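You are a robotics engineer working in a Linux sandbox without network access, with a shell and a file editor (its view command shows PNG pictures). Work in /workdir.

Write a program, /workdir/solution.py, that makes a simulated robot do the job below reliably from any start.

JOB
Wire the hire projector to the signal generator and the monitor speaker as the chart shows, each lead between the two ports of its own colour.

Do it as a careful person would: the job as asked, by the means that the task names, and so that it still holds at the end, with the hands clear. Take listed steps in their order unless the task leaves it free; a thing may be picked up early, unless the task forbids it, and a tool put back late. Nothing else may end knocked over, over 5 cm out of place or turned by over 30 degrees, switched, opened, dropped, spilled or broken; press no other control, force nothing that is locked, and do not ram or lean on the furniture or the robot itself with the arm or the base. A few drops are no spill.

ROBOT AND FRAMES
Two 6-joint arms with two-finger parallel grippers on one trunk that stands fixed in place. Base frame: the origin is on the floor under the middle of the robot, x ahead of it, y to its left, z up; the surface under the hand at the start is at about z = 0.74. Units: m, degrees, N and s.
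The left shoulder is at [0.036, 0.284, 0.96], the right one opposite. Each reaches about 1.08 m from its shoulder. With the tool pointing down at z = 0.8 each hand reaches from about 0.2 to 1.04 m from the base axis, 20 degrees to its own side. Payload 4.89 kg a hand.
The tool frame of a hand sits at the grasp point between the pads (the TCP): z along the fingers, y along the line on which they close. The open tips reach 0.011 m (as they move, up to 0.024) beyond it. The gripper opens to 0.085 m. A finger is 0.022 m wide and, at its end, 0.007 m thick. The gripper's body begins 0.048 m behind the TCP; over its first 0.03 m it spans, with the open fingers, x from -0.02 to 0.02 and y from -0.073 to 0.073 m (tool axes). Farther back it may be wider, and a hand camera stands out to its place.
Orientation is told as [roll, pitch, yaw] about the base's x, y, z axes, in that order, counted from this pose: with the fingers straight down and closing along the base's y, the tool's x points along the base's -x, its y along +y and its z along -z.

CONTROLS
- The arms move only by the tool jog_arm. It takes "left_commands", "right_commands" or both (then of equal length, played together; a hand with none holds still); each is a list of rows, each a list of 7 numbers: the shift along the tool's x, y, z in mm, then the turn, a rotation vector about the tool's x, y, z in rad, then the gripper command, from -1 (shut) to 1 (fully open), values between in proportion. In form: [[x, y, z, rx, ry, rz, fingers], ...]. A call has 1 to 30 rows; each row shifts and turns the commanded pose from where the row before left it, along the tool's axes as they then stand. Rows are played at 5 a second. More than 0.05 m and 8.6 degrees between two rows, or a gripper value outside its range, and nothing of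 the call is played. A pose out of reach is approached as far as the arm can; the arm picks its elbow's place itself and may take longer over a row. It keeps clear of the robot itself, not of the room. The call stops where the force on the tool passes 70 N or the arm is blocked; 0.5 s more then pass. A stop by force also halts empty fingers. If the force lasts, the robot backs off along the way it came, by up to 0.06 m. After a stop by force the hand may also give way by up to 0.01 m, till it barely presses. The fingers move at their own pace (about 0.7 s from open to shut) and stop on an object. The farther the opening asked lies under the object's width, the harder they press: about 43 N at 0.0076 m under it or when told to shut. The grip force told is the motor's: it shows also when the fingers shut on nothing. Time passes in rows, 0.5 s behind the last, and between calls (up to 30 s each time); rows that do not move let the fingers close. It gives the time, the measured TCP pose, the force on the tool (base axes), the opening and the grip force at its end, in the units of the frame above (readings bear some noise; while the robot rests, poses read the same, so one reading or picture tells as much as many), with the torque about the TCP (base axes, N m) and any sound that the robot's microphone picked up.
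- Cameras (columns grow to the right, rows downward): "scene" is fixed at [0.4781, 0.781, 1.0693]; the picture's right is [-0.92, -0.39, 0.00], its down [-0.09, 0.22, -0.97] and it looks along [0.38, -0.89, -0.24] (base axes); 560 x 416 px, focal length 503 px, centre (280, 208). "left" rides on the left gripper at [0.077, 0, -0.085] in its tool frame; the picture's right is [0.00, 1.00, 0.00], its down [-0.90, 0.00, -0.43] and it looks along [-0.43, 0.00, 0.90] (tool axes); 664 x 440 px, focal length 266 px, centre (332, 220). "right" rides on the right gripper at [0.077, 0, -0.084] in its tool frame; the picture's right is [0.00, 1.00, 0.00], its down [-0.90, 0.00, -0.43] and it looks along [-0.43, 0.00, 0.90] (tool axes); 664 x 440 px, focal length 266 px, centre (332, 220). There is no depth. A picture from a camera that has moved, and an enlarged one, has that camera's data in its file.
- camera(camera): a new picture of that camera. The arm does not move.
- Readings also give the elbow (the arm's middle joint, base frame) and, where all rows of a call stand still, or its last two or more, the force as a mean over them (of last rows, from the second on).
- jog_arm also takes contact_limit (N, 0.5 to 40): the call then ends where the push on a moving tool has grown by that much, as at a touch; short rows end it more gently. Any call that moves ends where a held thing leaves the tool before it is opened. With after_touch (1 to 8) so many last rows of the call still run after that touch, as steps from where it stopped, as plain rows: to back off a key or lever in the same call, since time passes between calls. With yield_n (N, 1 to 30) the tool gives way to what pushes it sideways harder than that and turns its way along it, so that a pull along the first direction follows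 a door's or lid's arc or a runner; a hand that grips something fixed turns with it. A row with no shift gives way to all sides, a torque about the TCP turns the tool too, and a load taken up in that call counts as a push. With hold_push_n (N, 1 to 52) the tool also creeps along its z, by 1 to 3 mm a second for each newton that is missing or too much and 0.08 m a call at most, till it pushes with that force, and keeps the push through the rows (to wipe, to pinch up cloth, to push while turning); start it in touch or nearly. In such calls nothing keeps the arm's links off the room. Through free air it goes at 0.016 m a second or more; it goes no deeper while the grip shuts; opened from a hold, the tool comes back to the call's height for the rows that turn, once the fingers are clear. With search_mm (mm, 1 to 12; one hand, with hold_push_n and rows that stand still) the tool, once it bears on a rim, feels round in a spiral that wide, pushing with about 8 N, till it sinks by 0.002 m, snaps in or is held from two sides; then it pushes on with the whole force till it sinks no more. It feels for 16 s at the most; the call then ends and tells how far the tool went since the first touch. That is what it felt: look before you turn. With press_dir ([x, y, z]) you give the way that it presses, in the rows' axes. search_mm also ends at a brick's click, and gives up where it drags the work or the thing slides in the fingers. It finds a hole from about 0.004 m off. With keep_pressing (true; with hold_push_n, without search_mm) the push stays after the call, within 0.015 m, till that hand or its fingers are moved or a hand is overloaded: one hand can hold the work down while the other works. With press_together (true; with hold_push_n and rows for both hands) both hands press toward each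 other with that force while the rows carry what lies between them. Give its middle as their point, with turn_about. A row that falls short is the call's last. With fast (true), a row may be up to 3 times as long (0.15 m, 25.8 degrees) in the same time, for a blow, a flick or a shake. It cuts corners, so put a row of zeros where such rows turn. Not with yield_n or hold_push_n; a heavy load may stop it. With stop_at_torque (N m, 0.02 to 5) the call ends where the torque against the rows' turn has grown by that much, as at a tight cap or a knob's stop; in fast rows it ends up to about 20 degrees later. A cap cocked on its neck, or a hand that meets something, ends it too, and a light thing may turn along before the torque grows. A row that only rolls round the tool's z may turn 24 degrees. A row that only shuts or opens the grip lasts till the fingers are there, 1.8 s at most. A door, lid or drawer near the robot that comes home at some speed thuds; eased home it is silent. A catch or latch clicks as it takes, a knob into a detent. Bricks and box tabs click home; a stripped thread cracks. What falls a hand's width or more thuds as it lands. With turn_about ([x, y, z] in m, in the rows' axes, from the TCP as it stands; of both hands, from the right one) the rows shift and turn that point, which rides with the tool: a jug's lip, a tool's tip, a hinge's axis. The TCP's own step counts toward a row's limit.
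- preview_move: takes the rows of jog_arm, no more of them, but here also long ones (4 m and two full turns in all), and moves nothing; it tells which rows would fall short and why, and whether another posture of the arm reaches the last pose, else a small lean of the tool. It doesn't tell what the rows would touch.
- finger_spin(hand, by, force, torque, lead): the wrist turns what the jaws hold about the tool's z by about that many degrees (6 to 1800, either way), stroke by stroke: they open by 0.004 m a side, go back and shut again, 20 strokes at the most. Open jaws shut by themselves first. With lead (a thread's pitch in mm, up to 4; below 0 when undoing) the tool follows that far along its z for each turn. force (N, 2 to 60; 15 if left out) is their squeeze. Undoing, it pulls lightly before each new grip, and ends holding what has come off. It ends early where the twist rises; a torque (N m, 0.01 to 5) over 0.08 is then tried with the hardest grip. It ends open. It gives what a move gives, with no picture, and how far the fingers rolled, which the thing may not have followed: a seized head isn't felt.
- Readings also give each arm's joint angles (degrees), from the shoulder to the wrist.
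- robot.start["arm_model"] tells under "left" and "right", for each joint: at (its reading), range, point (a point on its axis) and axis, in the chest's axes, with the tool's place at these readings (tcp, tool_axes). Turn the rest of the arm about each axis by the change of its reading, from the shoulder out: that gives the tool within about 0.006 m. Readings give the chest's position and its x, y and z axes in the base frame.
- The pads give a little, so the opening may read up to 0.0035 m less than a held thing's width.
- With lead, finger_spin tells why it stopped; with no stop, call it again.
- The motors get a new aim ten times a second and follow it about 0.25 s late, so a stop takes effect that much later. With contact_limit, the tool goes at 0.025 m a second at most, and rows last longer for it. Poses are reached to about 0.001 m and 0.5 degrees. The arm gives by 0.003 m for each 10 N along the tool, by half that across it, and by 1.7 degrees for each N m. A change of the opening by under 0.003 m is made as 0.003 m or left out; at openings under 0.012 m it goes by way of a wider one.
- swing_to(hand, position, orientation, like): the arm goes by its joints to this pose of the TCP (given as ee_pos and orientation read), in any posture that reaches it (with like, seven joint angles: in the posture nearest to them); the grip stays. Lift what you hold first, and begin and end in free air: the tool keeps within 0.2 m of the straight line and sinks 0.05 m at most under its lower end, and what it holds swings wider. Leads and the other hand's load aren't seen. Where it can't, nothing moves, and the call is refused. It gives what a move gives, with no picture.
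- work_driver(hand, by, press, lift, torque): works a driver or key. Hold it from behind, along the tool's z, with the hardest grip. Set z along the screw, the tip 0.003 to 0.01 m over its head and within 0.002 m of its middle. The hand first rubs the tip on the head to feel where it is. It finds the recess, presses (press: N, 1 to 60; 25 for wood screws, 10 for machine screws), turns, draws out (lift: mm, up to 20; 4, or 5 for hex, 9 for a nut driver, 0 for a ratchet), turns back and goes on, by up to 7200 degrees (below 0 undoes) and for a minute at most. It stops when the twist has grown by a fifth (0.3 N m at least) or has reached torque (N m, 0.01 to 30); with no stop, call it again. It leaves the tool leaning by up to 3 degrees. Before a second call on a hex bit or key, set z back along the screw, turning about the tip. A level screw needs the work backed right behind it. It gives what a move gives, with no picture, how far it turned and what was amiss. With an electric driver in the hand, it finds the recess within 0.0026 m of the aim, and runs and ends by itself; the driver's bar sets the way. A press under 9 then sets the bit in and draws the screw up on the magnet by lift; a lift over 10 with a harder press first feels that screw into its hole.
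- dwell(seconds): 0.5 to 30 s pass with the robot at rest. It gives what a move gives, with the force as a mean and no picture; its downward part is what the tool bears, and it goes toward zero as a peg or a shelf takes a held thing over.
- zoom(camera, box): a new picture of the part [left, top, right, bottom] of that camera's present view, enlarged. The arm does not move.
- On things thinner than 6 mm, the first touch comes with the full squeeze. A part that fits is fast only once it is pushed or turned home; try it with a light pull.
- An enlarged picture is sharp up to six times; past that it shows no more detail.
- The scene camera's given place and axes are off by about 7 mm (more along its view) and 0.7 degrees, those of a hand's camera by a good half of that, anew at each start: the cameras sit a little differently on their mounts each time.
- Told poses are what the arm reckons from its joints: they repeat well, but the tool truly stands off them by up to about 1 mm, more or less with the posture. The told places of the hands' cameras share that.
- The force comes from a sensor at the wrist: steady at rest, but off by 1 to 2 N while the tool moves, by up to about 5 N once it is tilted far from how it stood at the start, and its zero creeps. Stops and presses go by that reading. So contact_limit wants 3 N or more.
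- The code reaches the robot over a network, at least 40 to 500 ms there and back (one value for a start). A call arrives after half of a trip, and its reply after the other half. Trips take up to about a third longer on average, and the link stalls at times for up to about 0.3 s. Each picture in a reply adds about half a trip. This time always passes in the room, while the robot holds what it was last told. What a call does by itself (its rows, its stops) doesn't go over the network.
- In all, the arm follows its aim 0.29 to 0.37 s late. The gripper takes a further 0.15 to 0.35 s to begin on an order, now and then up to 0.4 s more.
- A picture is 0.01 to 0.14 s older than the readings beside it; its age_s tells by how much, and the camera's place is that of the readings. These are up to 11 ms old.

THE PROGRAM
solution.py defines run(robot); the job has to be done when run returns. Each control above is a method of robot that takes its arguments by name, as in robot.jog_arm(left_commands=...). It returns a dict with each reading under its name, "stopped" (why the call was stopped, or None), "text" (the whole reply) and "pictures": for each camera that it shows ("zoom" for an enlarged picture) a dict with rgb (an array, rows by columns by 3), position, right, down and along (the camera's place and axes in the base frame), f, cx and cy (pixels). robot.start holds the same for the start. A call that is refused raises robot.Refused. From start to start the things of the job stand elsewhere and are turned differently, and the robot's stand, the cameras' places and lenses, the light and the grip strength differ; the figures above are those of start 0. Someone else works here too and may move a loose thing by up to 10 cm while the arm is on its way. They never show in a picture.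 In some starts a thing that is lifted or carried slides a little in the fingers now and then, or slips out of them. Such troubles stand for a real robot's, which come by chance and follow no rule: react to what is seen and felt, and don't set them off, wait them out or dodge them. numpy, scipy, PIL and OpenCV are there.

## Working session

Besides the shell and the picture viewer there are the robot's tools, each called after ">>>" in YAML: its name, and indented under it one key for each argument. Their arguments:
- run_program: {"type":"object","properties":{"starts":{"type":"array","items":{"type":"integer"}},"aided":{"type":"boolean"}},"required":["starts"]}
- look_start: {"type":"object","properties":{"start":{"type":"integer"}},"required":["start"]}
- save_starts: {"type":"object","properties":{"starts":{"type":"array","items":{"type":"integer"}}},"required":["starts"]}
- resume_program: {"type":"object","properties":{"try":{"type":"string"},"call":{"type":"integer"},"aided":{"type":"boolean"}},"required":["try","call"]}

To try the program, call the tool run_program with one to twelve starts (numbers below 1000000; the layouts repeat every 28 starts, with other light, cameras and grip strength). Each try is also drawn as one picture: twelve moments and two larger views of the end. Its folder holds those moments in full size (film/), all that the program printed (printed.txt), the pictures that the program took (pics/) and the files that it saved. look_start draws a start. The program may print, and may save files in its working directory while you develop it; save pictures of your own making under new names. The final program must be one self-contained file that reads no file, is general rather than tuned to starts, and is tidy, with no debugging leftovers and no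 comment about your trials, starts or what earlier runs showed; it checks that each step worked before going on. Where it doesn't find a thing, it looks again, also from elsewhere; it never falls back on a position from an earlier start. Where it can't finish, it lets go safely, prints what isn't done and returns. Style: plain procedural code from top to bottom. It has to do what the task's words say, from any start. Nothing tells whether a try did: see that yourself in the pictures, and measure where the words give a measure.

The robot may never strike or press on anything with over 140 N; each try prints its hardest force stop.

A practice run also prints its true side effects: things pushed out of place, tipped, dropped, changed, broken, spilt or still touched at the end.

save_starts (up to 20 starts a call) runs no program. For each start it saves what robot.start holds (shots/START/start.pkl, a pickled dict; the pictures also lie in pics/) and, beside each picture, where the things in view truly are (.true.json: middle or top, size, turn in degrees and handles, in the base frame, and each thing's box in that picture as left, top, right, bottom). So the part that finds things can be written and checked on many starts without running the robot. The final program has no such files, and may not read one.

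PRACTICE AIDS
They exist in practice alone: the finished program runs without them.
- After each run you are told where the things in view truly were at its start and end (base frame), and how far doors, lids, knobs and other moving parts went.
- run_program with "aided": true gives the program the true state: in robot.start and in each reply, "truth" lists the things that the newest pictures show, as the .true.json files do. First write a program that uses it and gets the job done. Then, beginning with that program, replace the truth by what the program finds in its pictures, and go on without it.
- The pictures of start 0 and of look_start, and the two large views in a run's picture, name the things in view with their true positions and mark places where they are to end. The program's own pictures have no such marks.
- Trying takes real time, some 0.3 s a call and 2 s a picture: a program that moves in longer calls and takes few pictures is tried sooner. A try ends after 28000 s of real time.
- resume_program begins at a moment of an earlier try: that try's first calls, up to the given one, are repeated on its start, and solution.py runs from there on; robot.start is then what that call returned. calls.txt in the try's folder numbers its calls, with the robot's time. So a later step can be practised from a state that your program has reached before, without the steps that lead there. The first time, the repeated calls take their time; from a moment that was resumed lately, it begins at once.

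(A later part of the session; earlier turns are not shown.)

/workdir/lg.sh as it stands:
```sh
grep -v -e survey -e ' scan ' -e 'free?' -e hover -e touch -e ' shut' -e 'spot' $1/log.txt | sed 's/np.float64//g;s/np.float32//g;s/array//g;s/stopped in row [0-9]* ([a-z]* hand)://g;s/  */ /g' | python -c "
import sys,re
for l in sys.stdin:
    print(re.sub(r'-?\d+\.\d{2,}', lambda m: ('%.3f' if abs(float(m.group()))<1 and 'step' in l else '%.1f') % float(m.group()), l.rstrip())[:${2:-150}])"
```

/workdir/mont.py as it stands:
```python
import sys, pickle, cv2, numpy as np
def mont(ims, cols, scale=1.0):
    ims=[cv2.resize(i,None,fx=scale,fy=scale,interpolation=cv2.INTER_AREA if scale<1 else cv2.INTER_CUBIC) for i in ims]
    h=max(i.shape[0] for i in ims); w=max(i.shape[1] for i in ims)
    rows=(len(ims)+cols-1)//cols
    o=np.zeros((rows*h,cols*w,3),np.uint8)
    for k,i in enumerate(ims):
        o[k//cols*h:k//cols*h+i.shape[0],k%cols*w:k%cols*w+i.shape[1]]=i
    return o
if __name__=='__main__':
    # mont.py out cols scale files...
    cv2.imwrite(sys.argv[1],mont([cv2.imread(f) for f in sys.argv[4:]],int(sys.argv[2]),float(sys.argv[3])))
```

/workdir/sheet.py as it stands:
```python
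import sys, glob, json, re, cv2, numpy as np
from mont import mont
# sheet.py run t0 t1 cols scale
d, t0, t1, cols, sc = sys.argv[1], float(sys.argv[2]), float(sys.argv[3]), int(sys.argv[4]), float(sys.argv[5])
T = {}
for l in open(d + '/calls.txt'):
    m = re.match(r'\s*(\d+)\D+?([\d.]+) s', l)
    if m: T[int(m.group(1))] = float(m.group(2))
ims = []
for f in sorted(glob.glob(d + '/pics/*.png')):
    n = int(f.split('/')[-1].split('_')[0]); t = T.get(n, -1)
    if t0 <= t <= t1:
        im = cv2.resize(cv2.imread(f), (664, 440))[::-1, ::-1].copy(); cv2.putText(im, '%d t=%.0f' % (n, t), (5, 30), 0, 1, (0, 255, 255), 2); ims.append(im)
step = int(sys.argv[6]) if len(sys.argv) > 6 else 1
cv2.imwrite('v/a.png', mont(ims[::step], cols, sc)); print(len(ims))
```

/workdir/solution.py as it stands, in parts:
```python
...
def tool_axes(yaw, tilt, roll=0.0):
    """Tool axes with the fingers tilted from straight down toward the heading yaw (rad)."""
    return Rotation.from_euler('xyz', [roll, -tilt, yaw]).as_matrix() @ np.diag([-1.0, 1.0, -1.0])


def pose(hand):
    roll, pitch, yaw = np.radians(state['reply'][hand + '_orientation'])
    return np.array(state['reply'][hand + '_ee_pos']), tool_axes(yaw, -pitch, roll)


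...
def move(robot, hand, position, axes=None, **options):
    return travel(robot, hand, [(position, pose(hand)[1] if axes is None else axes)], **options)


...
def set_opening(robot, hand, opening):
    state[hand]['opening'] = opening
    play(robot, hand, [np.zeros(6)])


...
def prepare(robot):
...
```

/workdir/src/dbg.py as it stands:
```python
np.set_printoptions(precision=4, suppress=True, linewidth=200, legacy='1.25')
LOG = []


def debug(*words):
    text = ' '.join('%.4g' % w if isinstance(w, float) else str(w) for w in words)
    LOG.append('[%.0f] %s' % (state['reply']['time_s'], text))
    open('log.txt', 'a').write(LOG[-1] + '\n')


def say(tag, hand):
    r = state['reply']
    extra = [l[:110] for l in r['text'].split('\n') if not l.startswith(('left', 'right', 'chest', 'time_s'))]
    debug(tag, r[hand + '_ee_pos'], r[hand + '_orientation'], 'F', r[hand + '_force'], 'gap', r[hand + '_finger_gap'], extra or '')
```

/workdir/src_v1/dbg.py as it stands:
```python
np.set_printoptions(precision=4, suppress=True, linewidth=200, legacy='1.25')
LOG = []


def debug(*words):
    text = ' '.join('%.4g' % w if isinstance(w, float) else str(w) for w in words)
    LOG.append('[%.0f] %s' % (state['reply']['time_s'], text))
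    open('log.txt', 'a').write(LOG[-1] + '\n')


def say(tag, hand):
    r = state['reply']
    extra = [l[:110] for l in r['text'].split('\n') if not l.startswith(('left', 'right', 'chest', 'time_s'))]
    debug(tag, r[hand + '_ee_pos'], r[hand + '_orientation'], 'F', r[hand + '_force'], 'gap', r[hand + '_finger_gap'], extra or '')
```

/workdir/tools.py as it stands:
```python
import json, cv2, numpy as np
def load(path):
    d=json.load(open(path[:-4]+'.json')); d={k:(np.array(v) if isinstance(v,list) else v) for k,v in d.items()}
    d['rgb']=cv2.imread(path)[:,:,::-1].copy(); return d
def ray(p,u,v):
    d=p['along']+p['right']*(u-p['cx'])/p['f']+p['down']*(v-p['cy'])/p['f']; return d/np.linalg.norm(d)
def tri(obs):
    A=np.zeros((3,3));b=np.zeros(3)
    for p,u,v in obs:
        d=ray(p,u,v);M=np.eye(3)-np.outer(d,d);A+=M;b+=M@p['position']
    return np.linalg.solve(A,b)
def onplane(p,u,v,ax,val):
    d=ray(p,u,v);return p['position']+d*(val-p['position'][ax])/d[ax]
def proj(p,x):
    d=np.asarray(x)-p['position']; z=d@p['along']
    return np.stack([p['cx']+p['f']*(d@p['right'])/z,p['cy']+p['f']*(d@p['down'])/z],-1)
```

View /workdir/runs/014_start44/film.png

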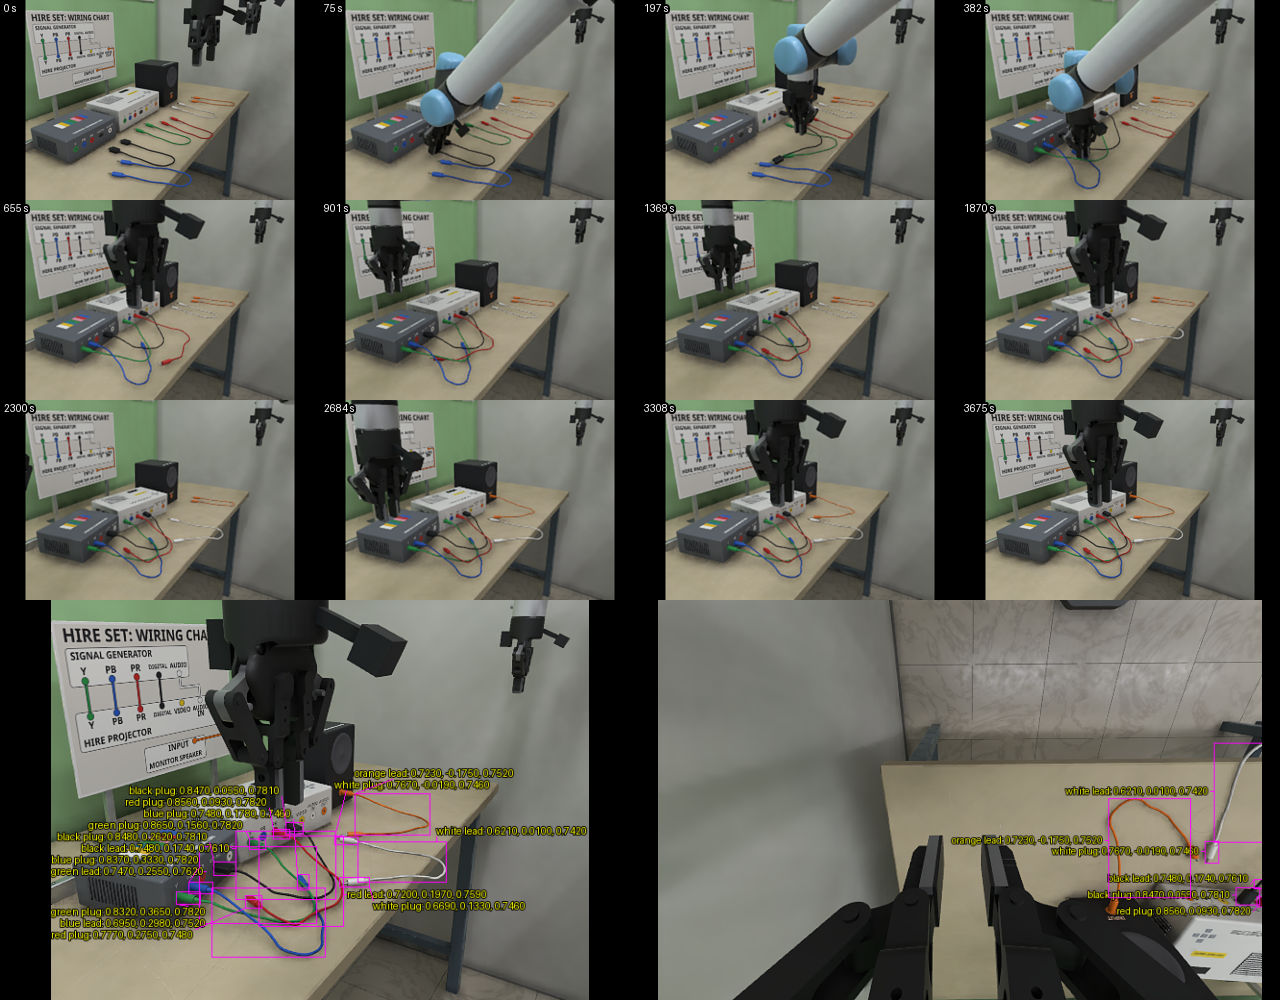

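```bash
cd /workdir; cat >> src/dbg.py <<'E'
E
python sheet.py runs/014_start44 130 192 3 0.62; cp v/a.png v/b.png; python sheet.py runs/014_start44 360 400 3 0.62; grep -n -i -e "force on" -e stopped runs/014_start44/calls.txt | head -5; sed -n 95,104p runs/014_start44/calls.txt | cut -c1-150; grep -e spot runs/014_start44/log.txt | head -4
```

```text
4
3
95 133.9 s jog_arm
96 135.7 s jog_arm
97 136.8 s jog_arm
98 138.5 s jog_arm
99 138.7 s zoom
100 141.9 s jog_arm
101 142.1 s zoom
102 145.2 s jog_arm
103 145.4 s zoom
104 147.1 s jog_arm
[142]    spot [0.6919 0.2671 0.    ] wish [0.682  0.2871] 2.234
[193]    spot [0.7619 0.2712 0.    ] wish [0.6829 0.3012] 8.447
[254]    spot [0.6919 0.0867 0.    ] wish [0.6919 0.0767] 3.621
[374]    spot [0.6722 0.2918 0.    ] wish [0.6922 0.3018] 2.703
```

View /workdir/v/b.png

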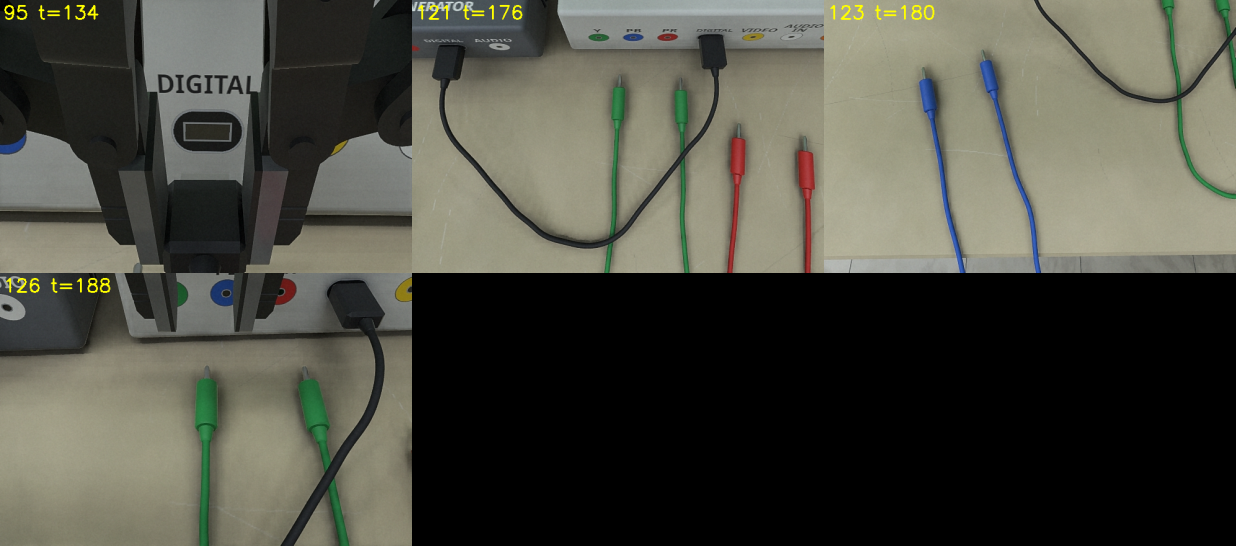

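View /workdir/v/a.png

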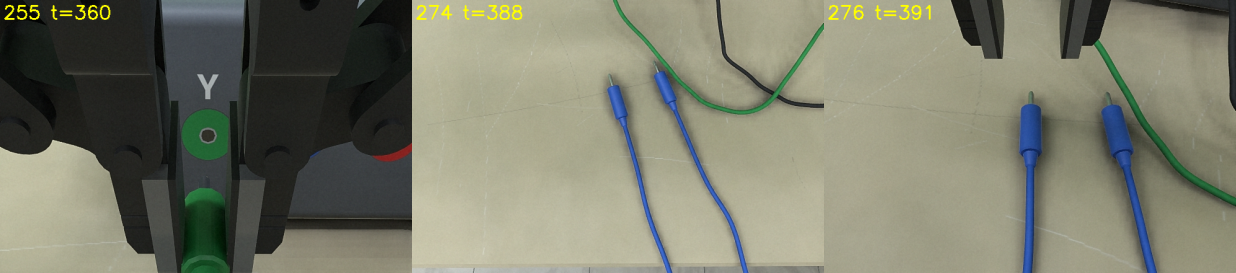

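```bash
cd /workdir; ls runs/014_start44/film | head -20; python sheet.py runs/014_start44 400 460 3 0.62; sed -n 290,312p runs/014_start44/calls.txt | tr '\n' ';'
```

```text
00_0s.png
01_75s.png
02_197s.png
03_382s.png
04_655s.png
05_901s.png
06_1369s.png
07_1870s.png
08_2300s.png
09_2684s.png
10_3308s.png
11_3675s.png
5
290 417.6 s jog_arm;291 417.8 s zoom;292 420.3 s jog_arm;293 420.4 s zoom;294 423.9 s jog_arm;295 424.0 s zoom;296 428.8 s jog_arm;297 431.8 s jog_arm;298 431.9 s zoom;299 434.7 s jog_arm;300 434.9 s zoom;301 437.1 s jog_arm;302 437.2 s zoom;303 439.1 s jog_arm;304 439.2 s zoom;305 441.4 s jog_arm;306 441.6 s zoom;307 445.1 s jog_arm;308 448.9 s jog_arm;309 449.0 s zoom;310 451.6 s jog_arm;311 451.8 s zoom;312 454.6 s jog_arm;
```

View /workdir/v/a.png

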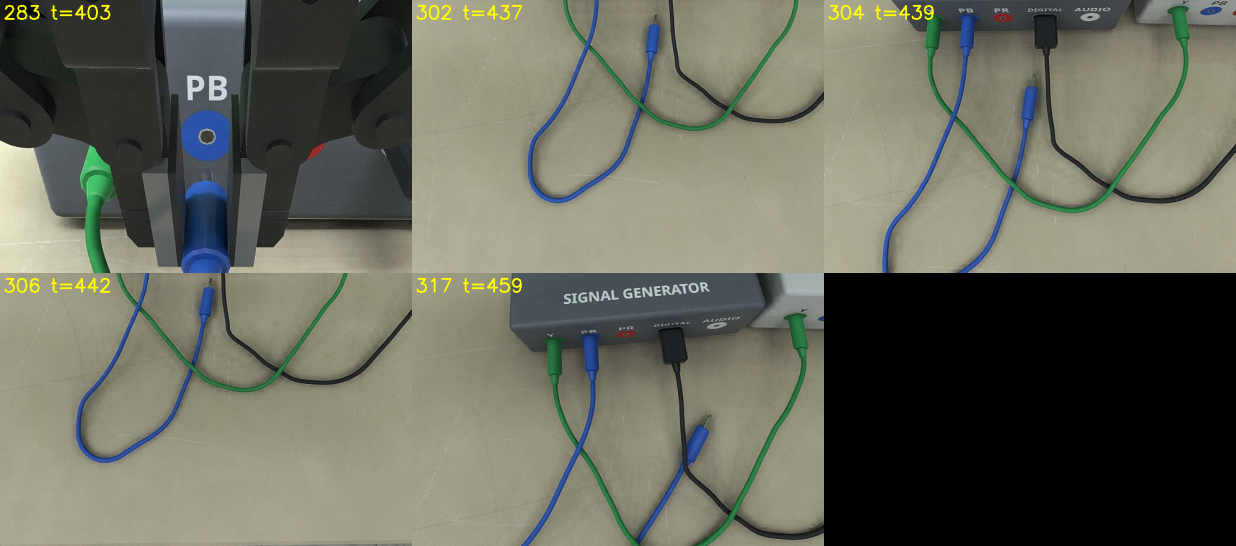

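```bash
cd /workdir; sh lg.sh runs/014_start43 230 | grep -A14 "step orange" | head -40; echo; sh lg.sh runs/014_start55 230 | sed -n 7,22p;  sh lg.sh runs/014_start55 230 | grep -B12 "white plug was not"; cat runs/014_start28/printed.txt | head; ls runs/014_start28
```

```text
[608] step orange (([ 0.730, -0.355, 0.398]), None) ('right', 0.012, 0.007, False)
[633] step orange (([ 0.752, -0.403, -0.339]), 'speaker') ('right', 0.012, 0.007, False)
[648] hole [ 0.5 -0.4 0. ]
[653] met [-12.3 0.5 -1. ] [0.2 0.1 0.5]
[655] probe True [-0.9 2.3 0.6]
[669] push 0.0:-0,1,-0 1.4:2,0,-0 2.5:4,1,1 5.2:7,-1,-0 5.8:11,0,1 6.8:8,-2,1 8.5:13,-2,0 10.0:17,0,-0 13.0:14,-2,-1 13.8:18,-2,-1 14.4:39,1,10 [-38.6 1.3 9.5]
[670] home orange speaker right False [-8.6 -0.7 2.7 ] [ -0.3 -16.8 0.1]
[679] behind [-15.1 -0.3 0.2] 7.6
[699] push 0.0:0,-0,0 2.0:0,0,0 4.1:-0,0,0 5.9:-0,0,1 7.8:-0,0,1 10.0:-0,0,1 11.9:-0,-0,1 14.0:0,-0,1 15.8:-0,-0,0 18.2:-0,0,0 20.3:-0,0,0 21.9:-0,0,0 23.8:-0,0,0 25.8:-0,0,1 27.7:0,-0,0 28.3:5,-1,0 [-8.8 0.2 0.5]
[704] TROUBLE the orange plug was not heard to snap into the speaker
[711] inspect generator green 1 [3 3 3 3 3 4 5 5 6 8 9 9 9 9 9 9 9 9 2 0 0 0 0 0 0 0 0 0 0 0 0]
[711] inspect generator blue 1 [3 3 3 3 3 4 5 6 6 9 9 9 9 9 9 9 9 9 2 0 0 0 0 0 0 0 0 0 0 0 0]
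[711] inspect generator red 1 [3 3 3 3 3 4 5 6 6 9 9 9 9 9 9 9 9 9 2 0 0 0 0 0 0 0 0 0 0 0 0]
[711] inspect generator black 0.9 [1 1 1 1 1 3 3 4 4 7 9 9 9 9 9 9 9 9 0 0 0 0 0 0 0 0 0 0 0 0 0]
[711] inspect generator white 0.9 [3 3 3 3 4 5 6 6 8 9 9 9 9 9 9 9 9 9 0 0 0 0 0 0 0 0 0 0 0 0 0]
[718] inspect projector green 0.9 [3 3 3 3 3 3 4 5 6 7 9 9 9 9 9 9 9 3 0 0 0 0 0 0 0 0 0 0 0 0 0]

[115] step black (([ 0.780, 0.179, -0.253]), 'projector') ('left', 0.021, 0.007, False)
[129] hole [ 2.5 -1.4 0. ]
[134] met [-10.1 -0.2 -0.8 ] [-0.2 0.5 -0.4]
[136] probe True [ 0.1 1.1 -0.6]
[144] push 0.0:-0,0,-0 0.2:7,1,2 0.3:12,2,2 0.4:17,1,2 0.5:24,2,3 0.7:30,3,3 [-29.7 2.7 2.8]
[145] home black projector left False [-9.2 1.4 -1.1 ] [ 0. -14.9 0.1]
[155] behind [-14. 0. 0.3] 9.9
[174] push 0.0:0,0,-0 1.3:0,0,-1 3.7:0,0,-0 5.8:0,0,0 7.8:1,0,-0 9.5:0,0,-0 10.9:1,0,-0 13.1:0,0,-0 15.4:1,0,0 17.2:0,-0,0 19.4:0,1,0 21.4:1,0,0 23.4:1,1,-0 25.6:0,1,0 26.3:3,0,1 26.5:10,0,2 [-14.1 1.7 2.8]
[180] TROUBLE the black plug was not heard to snap into the projector
[182] inspect generator black 0.9 [2 1 1 1 1 2 3 3 4 5 9 9 9 9 9 9 9 9 0 0 0 0 0 0 0 0 0 0 0 0 0]
[185] inspect projector black 0 [0 0 0 0 0 0 0 0 0 0 0 0 0 0 0 0 0 0 0 0 0 0 0 0 0 0 0 0 0 0 0]
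[213] step black (([ 0.856, 0.074, -0.624]), 'projector') ('left', 0.004, 0.035, False)
[226] TROUBLE the fingers stand 6.5 mm apart on the black lead
[232] inspect generator black 1.0 [2 1 1 1 2 2 3 3 4 4 9 9 9 9 9 9 9 9 1 0 0 0 0 0 0 0 0 0 0 0 0]
[260] step black (([ 0.856, 0.074, -0.623]), 'projector') ('left', 0.004, 0.035, False)
[274] TROUBLE the fingers stand 6.5 mm apart on the black lead
[1180] home red generator left True [-2.9 1.1 -2.4 ] [ -0.3 -14.4 2.7]
[1191] step white (([ 0.775, -0.143, 0.206]), None) ('right', 0.012, 0.007, False)
[1217] step white (([ 0.783, -0.196, -0.344]), 'projector') ('right', 0.012, 0.007, False)
[1232] hole [-3.1 1.2 0. ]
[1237] met [-13.2 0.3 0.3 ] [-0.4 0.7 0.3]
[1239] probe False [0.1 4.5 0.2]
[1246] search [ 6.6 -1.1 -4.4] [-1. 0.5 -0.8] [ -0.6 -13.2 -0.2] heard: thudheard: heard: heard: heard: heard: it sank and bears again, or is held from two sides; the commanded pose is now the measured one
[1250] probe True [0. 0.1 0.1]
[1260] push 0.0:-0,-1,2 0.0:3,-0,2 0.5:10,-1,3 1.4:12,-1,2 1.5:18,-1,2 3.0:22,-3,3 3.5:25,-2,3 4.9:26,-2,4 [-25.6 -1.7 4.2]
[1262] home white projector right False [-2.1 -1.2 -1.2 ] [ 0.7 -14.6 0.2]
[1269] behind [-26.7 -0.9 0.8] 8.3
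[1281] push 0.0:1,1,1 0.4:5,0,0 0.7:10,0,1 0.9:14,0,2 1.3:21,1,2 1.6:26,1,2 1.6:30,-0,3 1.8:37,-2,4 1.9:41,-2,3 2.1:44,-1,2 2.3:53,-2,3 [-52.5 -1.7 2.8]
[1286] TROUBLE the white plug was not heard to snap into the projector
All six leads are plugged in at both ends.
calls.txt
film
film.png
log.txt
pics
printed.txt
solution.py
```

```bash
cd /workdir; cat > show.py <<'E'
import sys, glob, cv2
from mont import mont
# show.py cols scale run:pic ...
ims = []
for a in sys.argv[3:]:
    d, ns = a.split(':')
    for n in ns.split(','):
        f = glob.glob('runs/%s/pics/%03d_*.png' % (d, int(n)))[0]
        im = cv2.resize(cv2.imread(f), (664, 440))[::-1, ::-1].copy(); cv2.putText(im, d[-2:] + ' ' + n, (5, 30), 0, 1, (0, 255, 255), 2); ims.append(im)
cv2.imwrite('v/a.png', mont(ims, int(sys.argv[1]), float(sys.argv[2])))
E
grep zoom runs/014_start43/calls.txt | awk '$2>640 && $2<800 {printf "%s@%s ", $1, $2}'; echo; tail -3 runs/014_start43/log.txt | cut -c1-300;  grep zoom runs/014_start55/calls.txt | awk '$2>1230 && $2<1380 {printf "%s@%s ", $1, $2}'; echo; grep -h -e probe -e ' met' -e ' home' runs/014_start{28,43,55}/log.txt | sed 's/  */ /g' | python -c "
import sys,re
out=''
for l in sys.stdin:
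    l=re.sub(r'-?\d+\.\d{2,}', lambda m: '%.1f'%float(m.group()), l.split('] ',1)[1].strip())
    if l.startswith('met'): out=l.split(']')[0]+']'
    elif l.startswith('probe'): out+=' '+l[6:]
    else: print(out, l[5:].split(']')[0])
"
```

```text
383@648.0 426@711.3 429@718.8 431@721.9 433@724.4 435@727.6 438@735.2 440@739.5 442@742.2 444@746.2 447@755.1 449@759.2 451@762.4 453@765.1 455@767.8 457@771.7 459@774.9 462@783.9 464@787.2 466@790.4 468@793.6 
[881] inspect projector red 0.8873 [3 3 3 3 3 4 4 5 6 7 9 9 9 9 9 9 9 7 0 0 0 0 0 0 0 0 0 0 0 0 0]
[881] inspect projector black 0.8802 [1 1 2 2 1 2 3 4 4 6 9 9 9 9 9 9 9 6 0 0 0 0 0 0 0 0 0 0 0 0 0]
[881] inspect projector white 0.8235 [3 3 3 3 3 5 5 6 7 8 9 9 9 9 9 9 9 0 0 0 0 0 0 0 0 0 0 0 0 0 0]
663@1232.1 702@1294.7 704@1298.0 707@1307.0 709@1310.4 712@1318.8 714@1321.9 716@1324.7 718@1328.7 720@1332.0 722@1337.2 728@1349.2 
met [-9.0 0.7 -1.2 ] True [-1.2 2.2 0.1] black generator left True [-1.2 1.1 -1.1 
met [-10.2 -0.0 0.2 ] True [-0.2 2.8 -0.9] black projector left False [-5.3 1.1 0. 
met [-15.4 -0.5 -0.1 ] False [-0.1 4.7 0. ] True [0. 0. 0.] green projector left False [-2.9 0.8 -0.4 
met [-14.7 -0.2 0.9 ] False [-0.1 4.6 -0.5] True [0. 0.1 0. ] green generator left True [-0.6 1.3 -1.5 
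met [-15.5 -0.6 -1. ] False [-0.8 5.3 0.6] True [0. 0.3 0. ] blue generator left True [0.1 0.7 0.2 
met [-14.7 -0.3 -1. ] True [0. 1.9 0.6] blue projector left True [-1.6 1.0 -1.6 
met [-9.0 -0.4 -0.5 ] True [-0.7 0.2 0. ] red projector right True [ 2.1 -0.5 0. 
met [-15.1 0.5 -0.7 ] True [-1. 1.5 0. ] red generator left True [-2.6 0.6 -1.4 
met [-9.5 -0.1 0.5 ] True [-0.6 0.2 0. ] white projector right True [ 3.1 -0.4 0.8 
met [-16.7 0.1 -0.2 ] False [-0.4 4.9 0.4] True [-0.1 0.2 0. ] white generator left True [-3.0 1.2 -1.4 
met [-8.3 -0.1 0.1 ] True [-0.7 0. 0.5] orange speaker right False [-4.3 -0.1 -0.1 
met [-12.3 0.2 -0.3 ] True [-0.9 1.5 -0.3] orange projector right True [ 0.4 -0.7 -0.9 
met [-7.7 -0.2 -1.2 ] True [-1.3 0.5 0.1] black generator left True [-0.5 -0.4 -1.1 
met [-8.9 -0.6 -1.1 ] True [-1.4 0.4 0.1] black projector left True [-1.9 -1.0 -1.2 
met [-13.8 -0.1 -0.4 ] True [-1. 2. 0.7] green projector left True [ 1.7 -0.7 0.7 
met [-14.9 -0.2 0.1 ] False [-0.6 4.1 0.7] True [-0.2 0.3 -0.5] green generator left True [-0.4 0.0 -1.8 
met [-12.6 -0.1 -0.7 ] True [-1.2 0.9 0.6] blue generator left True [ 0.1 -0.7 -0.9 
met [-14.9 -0.5 -0.8 ] True [-1.7 2.6 0.5] blue projector left True [-2.7 -0.7 -1.4 
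met [-11.9 0.2 -0.9 ] True [-0.5 2.1 0.4] red projector right True [ 1.7 1.0 -0.9 
met [-12.5 -0.6 -1.2 ] True [-1.4 1.2 0.4] red generator left True [-0.3 -0.8 -1.6 
met [-12.6 0.1 0.4 ] False [0. 5.3 0.5] True [0. 0.3 0. ] white projector right True [ 1.7 1.0 -1.7 
met [-14.4 0.5 0. ] False [-0.4 4. -0.1] True [0. 0.3 0. ] white generator left True [-0.5 -0.9 -1.1 
met [-12.3 0.5 -1. ] True [-0.9 2.3 0.6] orange speaker right False [-8.6 -0.7 2.7 
met [-8.7 0.2 -0.9 ] True [-0.7 1.7 -0.2] black generator left True [-0.1 0.7 -1. 
met [-10.1 -0.2 -0.8 ] True [ 0.1 1.1 -0.6] black projector left False [-9.2 1.4 -1.1 
met [-9.5 0.9 -0.6 ] True [-1.2 0.8 0.9] green projector left True [ 1.1 1.1 -0.3 
met [-15.4 -1.2 -0.9 ] False [-0.3 3.9 0.6] True [0. 0.4 0. ] green generator left True [-1.4 1.3 -2. 
met [-15.1 -0.6 -0.4 ] False [-0.6 4.4 0.6] True [-0.1 0.7 -0.1] blue generator left True [-0.8 1.2 -0.8 
met [-15.9 -0.2 0.4 ] False [-0.1 5.1 0. ] True [0. 0.3 0. ] red projector left True [-1.8 0.8 -1.6 
met [-13.0 0.8 -1.1 ] True [-0.9 2.1 0.4] blue projector left True [-0.8 1.2 -1.3 
met [-16.8 -0.5 -0.3 ] False [-0.4 4.6 0.5] True [-0.1 0.4 0. ] red generator left True [-2.9 1.1 -2.4 
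met [-13.2 0.3 0.3 ] False [0.1 4.5 0.2] True [0. 0.1 0.1] white projector right False [-2.1 -1.2 -1.2 
met [-15.6 -1.0 -1. ] False [-0.9 4.4 0.6] True [0. 0.3 0.1] white generator left True [-2.2 1.4 -2.9 
met [-12.4 -0.2 -1.8 ] True [-1.1 0.9 1.5] orange speaker right True [ 6.8 -0.3 1.9 
met [-12.0 0.0 -0.2 ] True [-0.9 3.5 0.4] orange projector right True [ 0.9 -0.7 -1.4 
```

```bash
cd /workdir; python show.py 2 0.9 014_start55:663,704 014_start43:383,431;  sh lg.sh runs/014_start28 260 | grep -B1 -A2 "home.*False"
```

```text
[132] push 0.0:2,0,-0 0.9:4,0,-2 1.1:9,2,0 2.0:14,4,2 3.4:15,2,1 4.1:19,2,1 4.9:22,3,2 5.0:27,3,2 [-27. 2.6 2.5]
[134] home black projector left False [-5.3 1.1 0. ] [ -0.4 -14.8 -0.1]
[141] behind [-27.2 0.2 1.1] 10
[150] push 0.0:1,-1,1 0.4:6,-1,0 0.7:12,-1,1 0.9:15,-1,2 1.2:21,0,2 1.5:28,1,3 1.6:29,-0,2 6.2:25,-1,3* [-30.2 0.6 3.7]
--
[197] push 0.0:-1,-2,0 0.1:5,0,1 0.4:11,0,1 1.2:16,2,0 2.0:18,0,1 3.2:21,1,1 4.5:25,2,2 [-25.4 2.3 2.5]
[198] home green projector left False [-2.9 0.8 -0.4 ] [ -0.1 -15. 0. ]
[205] behind [-28.6 -0.3 -0.2] 8.1
[213] push 0.0:1,0,0 0.4:7,0,0 0.5:11,1,1 0.5:19,1,2 0.7:23,0,3 1.4:26,0,2 4.9:23,0,3* [-26.4 1. 2.6]
--
[661] push 0.0:4,-2,2 1.3:8,-0,2 2.6:13,-0,-0 3.7:12,1,-0 [-9.2 0.2 -1.7]
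[662] home orange speaker right False [-4.3 -0.1 -0.1 ] [ -0.3 -16.7 0.3]
[670] behind [-27.2 0. -0.4] 8.1
[678] push 0.0:1,-0,0 0.4:5,0,1 0.8:11,-1,1 2.3:13,-1,1 2.8:20,-1,3 4.2:21,-1,2 7.6:16,-0,1* [-20.7 -0.4 2.2]Traceback (most recent call last):
  File "/workdir/show.py", line 8, in <module>
    f = glob.glob('runs/%s/pics/%03d_*.png' % (d, int(n)))[0]
        ~~~~~~~~~~~~~~~~~~~~~~~~~~~~~~~~~~~~~~~~~~~~~~~~~~^^^
IndexError: list index out of range
```

View /workdir/v/a.png

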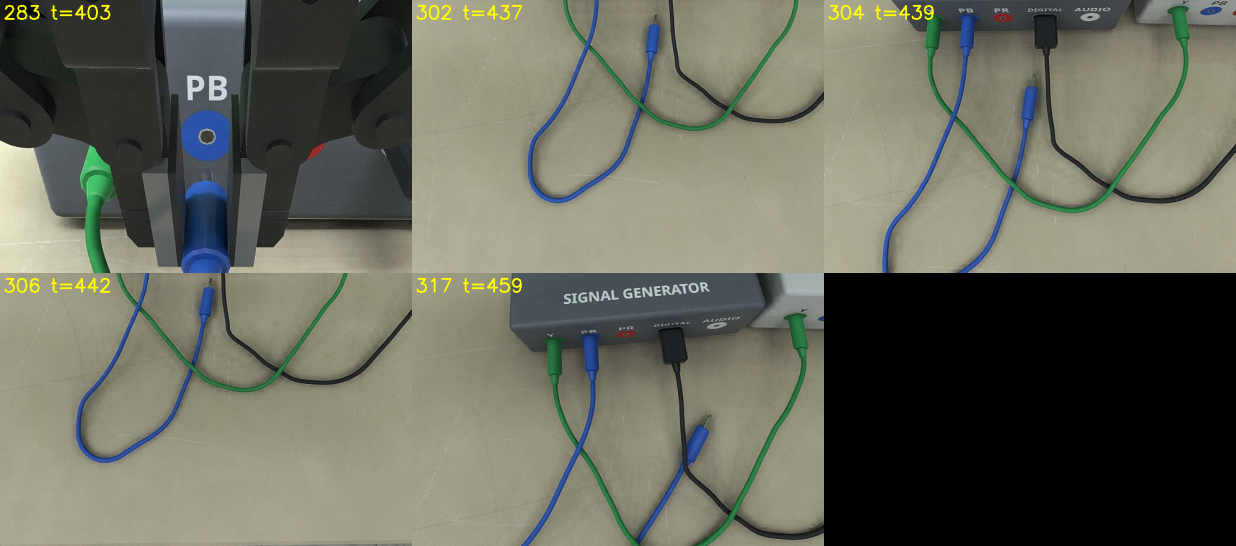

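```bash
cd /workdir; ls runs/014_start55/pics | grep png | awk -F_ '$1>650 && $1<760' | tr '\n' ' '; echo;  ls runs/014_start43/pics | grep png | awk -F_ '$1>370 && $1<470' | tr '\n' ' '; ls runs/014_start43/film runs/014_start28/film; python -c "
import json
d=json.load(open('shots/0/pics/000_scene.true.json'))
for t in (d if isinstance(d,list) else d.get('things',d)): print(str(t)[:200])" | head -30; cat runs/014_start43/pics/*zoom.json | head -c 600
```

```text
655_zoom.png 657_zoom.png 669_zoom.png 671_zoom.png 673_zoom.png 679_zoom.png 701_zoom.png 703_zoom.png 705_zoom.png 715_zoom.png 717_zoom.png 724_zoom.png 
377_zoom.png 379_zoom.png 385_zoom.png 408_zoom.png 410_zoom.png 413_zoom.png 423_zoom.png 425_zoom.png 432_zoom.png runs/014_start28/film:
00_0s.png
01_34s.png
02_56s.png
03_94s.png
04_132s.png
05_186s.png
06_233s.png
07_323s.png
08_449s.png
09_583s.png
10_649s.png
11_743s.png

runs/014_start43/film:
00_0s.png
01_36s.png
02_79s.png
03_101s.png
04_145s.png
05_207s.png
06_286s.png
07_398s.png
08_553s.png
09_648s.png
10_759s.png
11_887s.png
{'name': 'green lead', 'centre': [0.698, 0.072, 0.743], 'corners': [[0.787, 0.033, 0.746], [0.793, 0.093, 0.746], [0.633, 0.101, 0.742], [0.626, 0.055, 0.742]], 'top_z': 0.746, 'box': [270, 280, 382, 
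{'name': 'green plug', 'centre': [0.817, 0.091, 0.746], 'size': [0.012, 0.012, 0.052], 'yaw': -96.0, 'tilt': 90, 'foot_top_z': [0.74, 0.752], 'box': [243, 286, 270, 296]}
{'name': 'green plug', 'centre': [0.811, 0.031, 0.746], 'size': [0.012, 0.012, 0.052], 'yaw': -96.0, 'tilt': 90, 'foot_top_z': [0.74, 0.752], 'box': [262, 274, 288, 283]}
{'name': 'blue lead', 'centre': [0.624, 0.27, 0.743], 'corners': [[0.713, 0.232, 0.746], [0.718, 0.292, 0.746], [0.557, 0.3, 0.741], [0.549, 0.257, 0.74]], 'top_z': 0.746, 'box': [258, 341, 413, 407]}
{'name': 'blue plug', 'centre': [0.742, 0.289, 0.746], 'size': [0.012, 0.012, 0.052], 'yaw': -95.0, 'tilt': 90, 'foot_top_z': [0.74, 0.753], 'box': [223, 353, 260, 369]}
{'name': 'blue plug', 'centre': [0.737, 0.23, 0.746], 'size': [0.012, 0.012, 0.052], 'yaw': -95.0, 'tilt': 90, 'foot_top_z': [0.74, 0.752], 'box': [248, 332, 283, 346]}
{'name': 'red lead', 'centre': [0.694, -0.135, 0.743], 'corners': [[0.783, -0.17, 0.746], [0.79, -0.111, 0.746], [0.624, -0.108, 0.742], [0.621, -0.155, 0.742]], 'top_z': 0.746, 'box': [314, 245, 408,
{'name': 'red plug', 'centre': [0.814, -0.113, 0.746], 'size': [0.012, 0.012, 0.052], 'yaw': -93.0, 'tilt': 90, 'foot_top_z': [0.74, 0.752], 'box': [291, 249, 315, 257]}
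{'name': 'red plug', 'centre': [0.807, -0.171, 0.746], 'size': [0.012, 0.012, 0.052], 'yaw': -92.0, 'tilt': 90, 'foot_top_z': [0.74, 0.753], 'box': [304, 241, 327, 249]}
{'name': 'black lead', 'centre': [0.688, 0.201, 0.743], 'corners': [[0.764, 0.156, 0.746], [0.791, 0.209, 0.746], [0.62, 0.226, 0.742], [0.611, 0.188, 0.742]], 'top_z': 0.746, 'box': [236, 312, 370, 3
{'name': 'black plug', 'centre': [0.81, 0.2, 0.746], 'size': [0.021, 0.012, 0.047], 'yaw': -117.0, 'tilt': 90, 'foot_top_z': [0.74, 0.752], 'box': [215, 311, 239, 329]}
{'name': 'black plug', 'centre': [0.783, 0.146, 0.746], 'size': [0.021, 0.012, 0.047], 'yaw': -117.0, 'tilt': 90, 'foot_top_z': [0.74, 0.752], 'box': [248, 300, 272, 316]}
{'name': 'white lead', 'centre': [0.702, -0.226, 0.743], 'corners': [[0.79, -0.266, 0.746], [0.796, -0.218, 0.746], [0.638, -0.196, 0.742], [0.626, -0.237, 0.742]], 'top_z': 0.746, 'box': [328, 233, 4
{'name': 'white plug', 'centre': [0.819, -0.223, 0.746], 'size': [0.012, 0.012, 0.052], 'yaw': -101.0, 'tilt': 90, 'foot_top_z': [0.74, 0.752], 'box': [308, 234, 328, 241]}
{'name': 'white plug', 'centre': [0.813, -0.272, 0.746], 'size': [0.012, 0.012, 0.052], 'yaw': -105.0, 'tilt': 90, 'foot_top_z': [0.74, 0.752], 'box': [318, 228, 338, 235]}
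{'name': 'orange lead', 'centre': [0.697, -0.451, 0.743], 'corners': [[0.639, -0.502, 0.742], [0.793, -0.44, 0.746], [0.768, -0.385, 0.746], [0.621, -0.464, 0.742]], 'top_z': 0.746, 'box': [357, 214, 
{"position": [0.7083, 0.0189, 0.8804], "right": [-0.0021, 1.0, 0.0015], "down": [0.4899, -0.0004, 0.8717], "along": [0.8717, 0.0026, -0.4899], "f": 531.5, "cx": 336.0, "cy": 220.0, "age_s": 0.046}{"position": [0.7658, -0.0631, 0.9231], "right": [-0.5708, 0.821, -0.002], "down": [0.5731, 0.4001, 0.7152], "along": [0.588, 0.4071, -0.699], "f": 531.5, "cx": 332.0, "cy": 222.0, "age_s": 0.048}{"position": [0.7883, 0.0195, 0.98], "right": [0.0021, 1.0, -0.0008], "down": [0.9042, -0.0015, 0.4271], "along": [0.4271, -0.0016, -0.9042], "f": 531.5, "cx": 332.0, "cy": 220.0, "age_s": 0.054}{"position": 
```

```bash
cd /workdir; python show.py 2 0.9 014_start55:679,703 014_start43:385,413; python -c "
import cv2,numpy as np
a=cv2.imread('runs/014_start43/film/09_648s.png');b=cv2.imread('runs/014_start28/film/10_649s.png');print(a.shape)
cv2.imwrite('v/b.png',np.hstack([a,b]))"
```

```text
(400, 640, 3)
```

View /workdir/v/a.png

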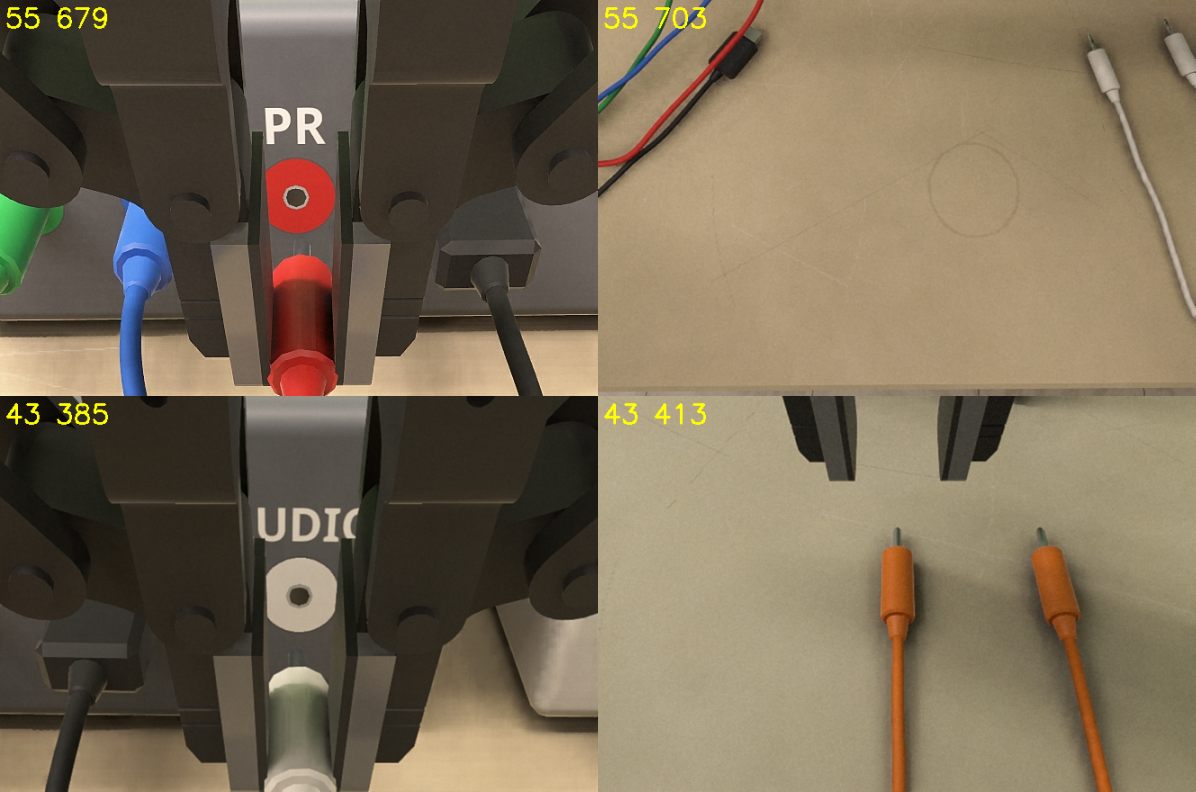

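View /workdir/v/b.png

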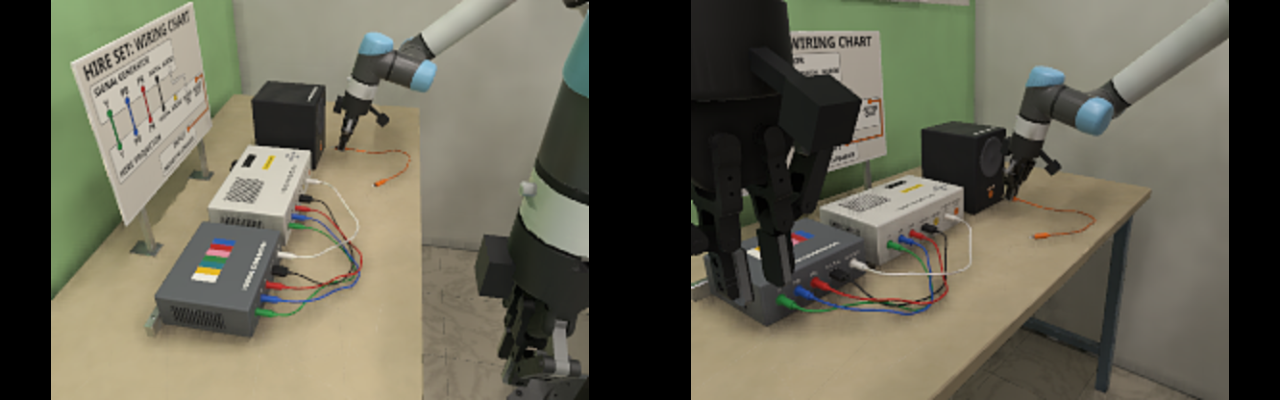

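```bash
cd /workdir; ls runs/014_start55/pics | grep png | awk -F_ '$1>720 && $1<800' | tr '\n' ' '; cat > src/exp4.py <<'E'


def run(robot):
    prepare(robot)
    move(robot, 'left', np.array([0.66, 0.40, 0.88]), tool_axes(np.radians(23), 0))
    set_opening(robot, 'left', 0.012)
    print(pose('left'))
    robot.camera(camera='scene')
    robot.zoom(camera='scene', box=[140, 60, 420, 400])
E
cat src/10_head.py src/dbg.py src/[2-7]0_*.py src/exp4.py > solution.py
```

```text
724_zoom.png 763_zoom.png 766_zoom.png 769_zoom.png 771_zoom.png 774_zoom.png 776_zoom.png 778_zoom.png 780_zoom.png 782_zoom.png 784_zoom.png 790_zoom.png 
```

>>> run_program:
  starts: [0]

```text
start 0: the program ran to its end; ended at 5 s after 4 calls; force stops 0; side effects: none; picture: runs/015_start0/film.png
truly, at the start (base frame, m): green lead middle [0.698, 0.072, 0.743]; green plug middle [0.817, 0.091, 0.746], turned -96.0 degrees; green plug middle [0.811, 0.031, 0.746], turned -96.0 degrees; blue lead middle [0.624, 0.27, 0.743]; blue plug middle [0.742, 0.289, 0.746], turned -95.0 degrees; blue plug middle [0.737, 0.23, 0.746], turned -95.0 degrees; red lead middle [0.694, -0.135, 0.743]; red plug middle [0.814, -0.113, 0.746], turned -93.0 degrees; red plug middle [0.807, -0.171, 0.746], turned -92.0 degrees; black lead middle [0.688, 0.201, 0.743]; black plug middle [0.81, 0.2, 0.746], turned -117.0 degrees; black plug middle [0.783, 0.146, 0.746], turned -117.0 degrees; white lead middle [0.702, -0.226, 0.743]; white plug middle [0.819, -0.223, 0.746], turned -101.0 degrees; white plug middle [0.813, -0.272, 0.746], turned -105.0 degrees; orange lead middle [0.697, -0.451, 0.743]
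truly, at the end (base frame, m): green lead middle [0.698, 0.072, 0.743]; green plug middle [0.817, 0.091, 0.746], turned -96.0 degrees; green plug middle [0.811, 0.031, 0.746], turned -96.0 degrees; blue lead middle [0.624, 0.27, 0.743]; blue plug middle [0.742, 0.289, 0.746], turned -95.0 degrees; blue plug middle [0.737, 0.23, 0.746], turned -95.0 degrees; red lead middle [0.694, -0.135, 0.743]; red plug middle [0.814, -0.113, 0.746], turned -93.0 degrees; red plug middle [0.807, -0.171, 0.746], turned -92.0 degrees; black lead middle [0.688, 0.201, 0.743]; black plug middle [0.81, 0.2, 0.746], turned -117.0 degrees; black plug middle [0.783, 0.146, 0.746], turned -117.0 degrees; white lead middle [0.702, -0.226, 0.743]; white plug middle [0.819, -0.223, 0.746], turned -101.0 degrees; white plug middle [0.813, -0.272, 0.746], turned -105.0 degrees; orange lead middle [0.697, -0.451, 0.743]
(array([0.6597, 0.4001, 0.8803]), array([[-0.9219, -0.3875,  0.0039],
       [-0.3875,  0.9219, -0.0003],
       [-0.0035, -0.0017, -1.    ]]))
```

```bash
cd /workdir; python show.py 2 0.9 014_start55:724,766; cp v/a.png v/b.png; python - <<'E'
import tools, glob, cv2, numpy as np
f=sorted(glob.glob('runs/015_start0/pics/*scene.png'))[-1]; p=tools.load(f)
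tcp=np.array([0.6597,0.4001,0.8803]); R=np.array([[-0.9219,-0.3875,0.0039],[-0.3875,0.9219,-0.0003],[-0.0035,-0.0017,-1]])
xs=np.arange(-0.12,0.14,0.0004); zs=np.arange(-0.22,0.04,0.0004)
X,Z=np.meshgrid(xs,zs); P=tcp+X[...,None]*R[:,0]+Z[...,None]*R[:,2]
uv=(tools.proj(p,P)-0.5).astype(np.float32)
im=cv2.remap(p['rgb'],uv[...,0],uv[...,1],cv2.INTER_CUBIC)[...,::-1]
im=(255*(im/255.)**0.6).astype(np.uint8).copy()
for v in np.arange(-0.12,0.14,0.02):
    j=int((v+0.12)/0.0004); cv2.line(im,(j,0),(j,649),(0,200,255) if abs(v)>1e-6 else (0,0,255),1); cv2.putText(im,'%d'%round(v*1000),(j+2,645),0,0.4,(0,0,255),1)
for v in np.arange(-0.22,0.04,0.02):
    i=int((v+0.22)/0.0004); cv2.line(im,(0,i),(649,i),(0,200,255) if abs(v)>1e-6 else (0,0,255),1); cv2.putText(im,'%d'%round(v*1000),(2,i-2),0,0.4,(0,0,255),1)
cv2.imwrite('v/a.png',im)
E
```

```text
(no output)
```

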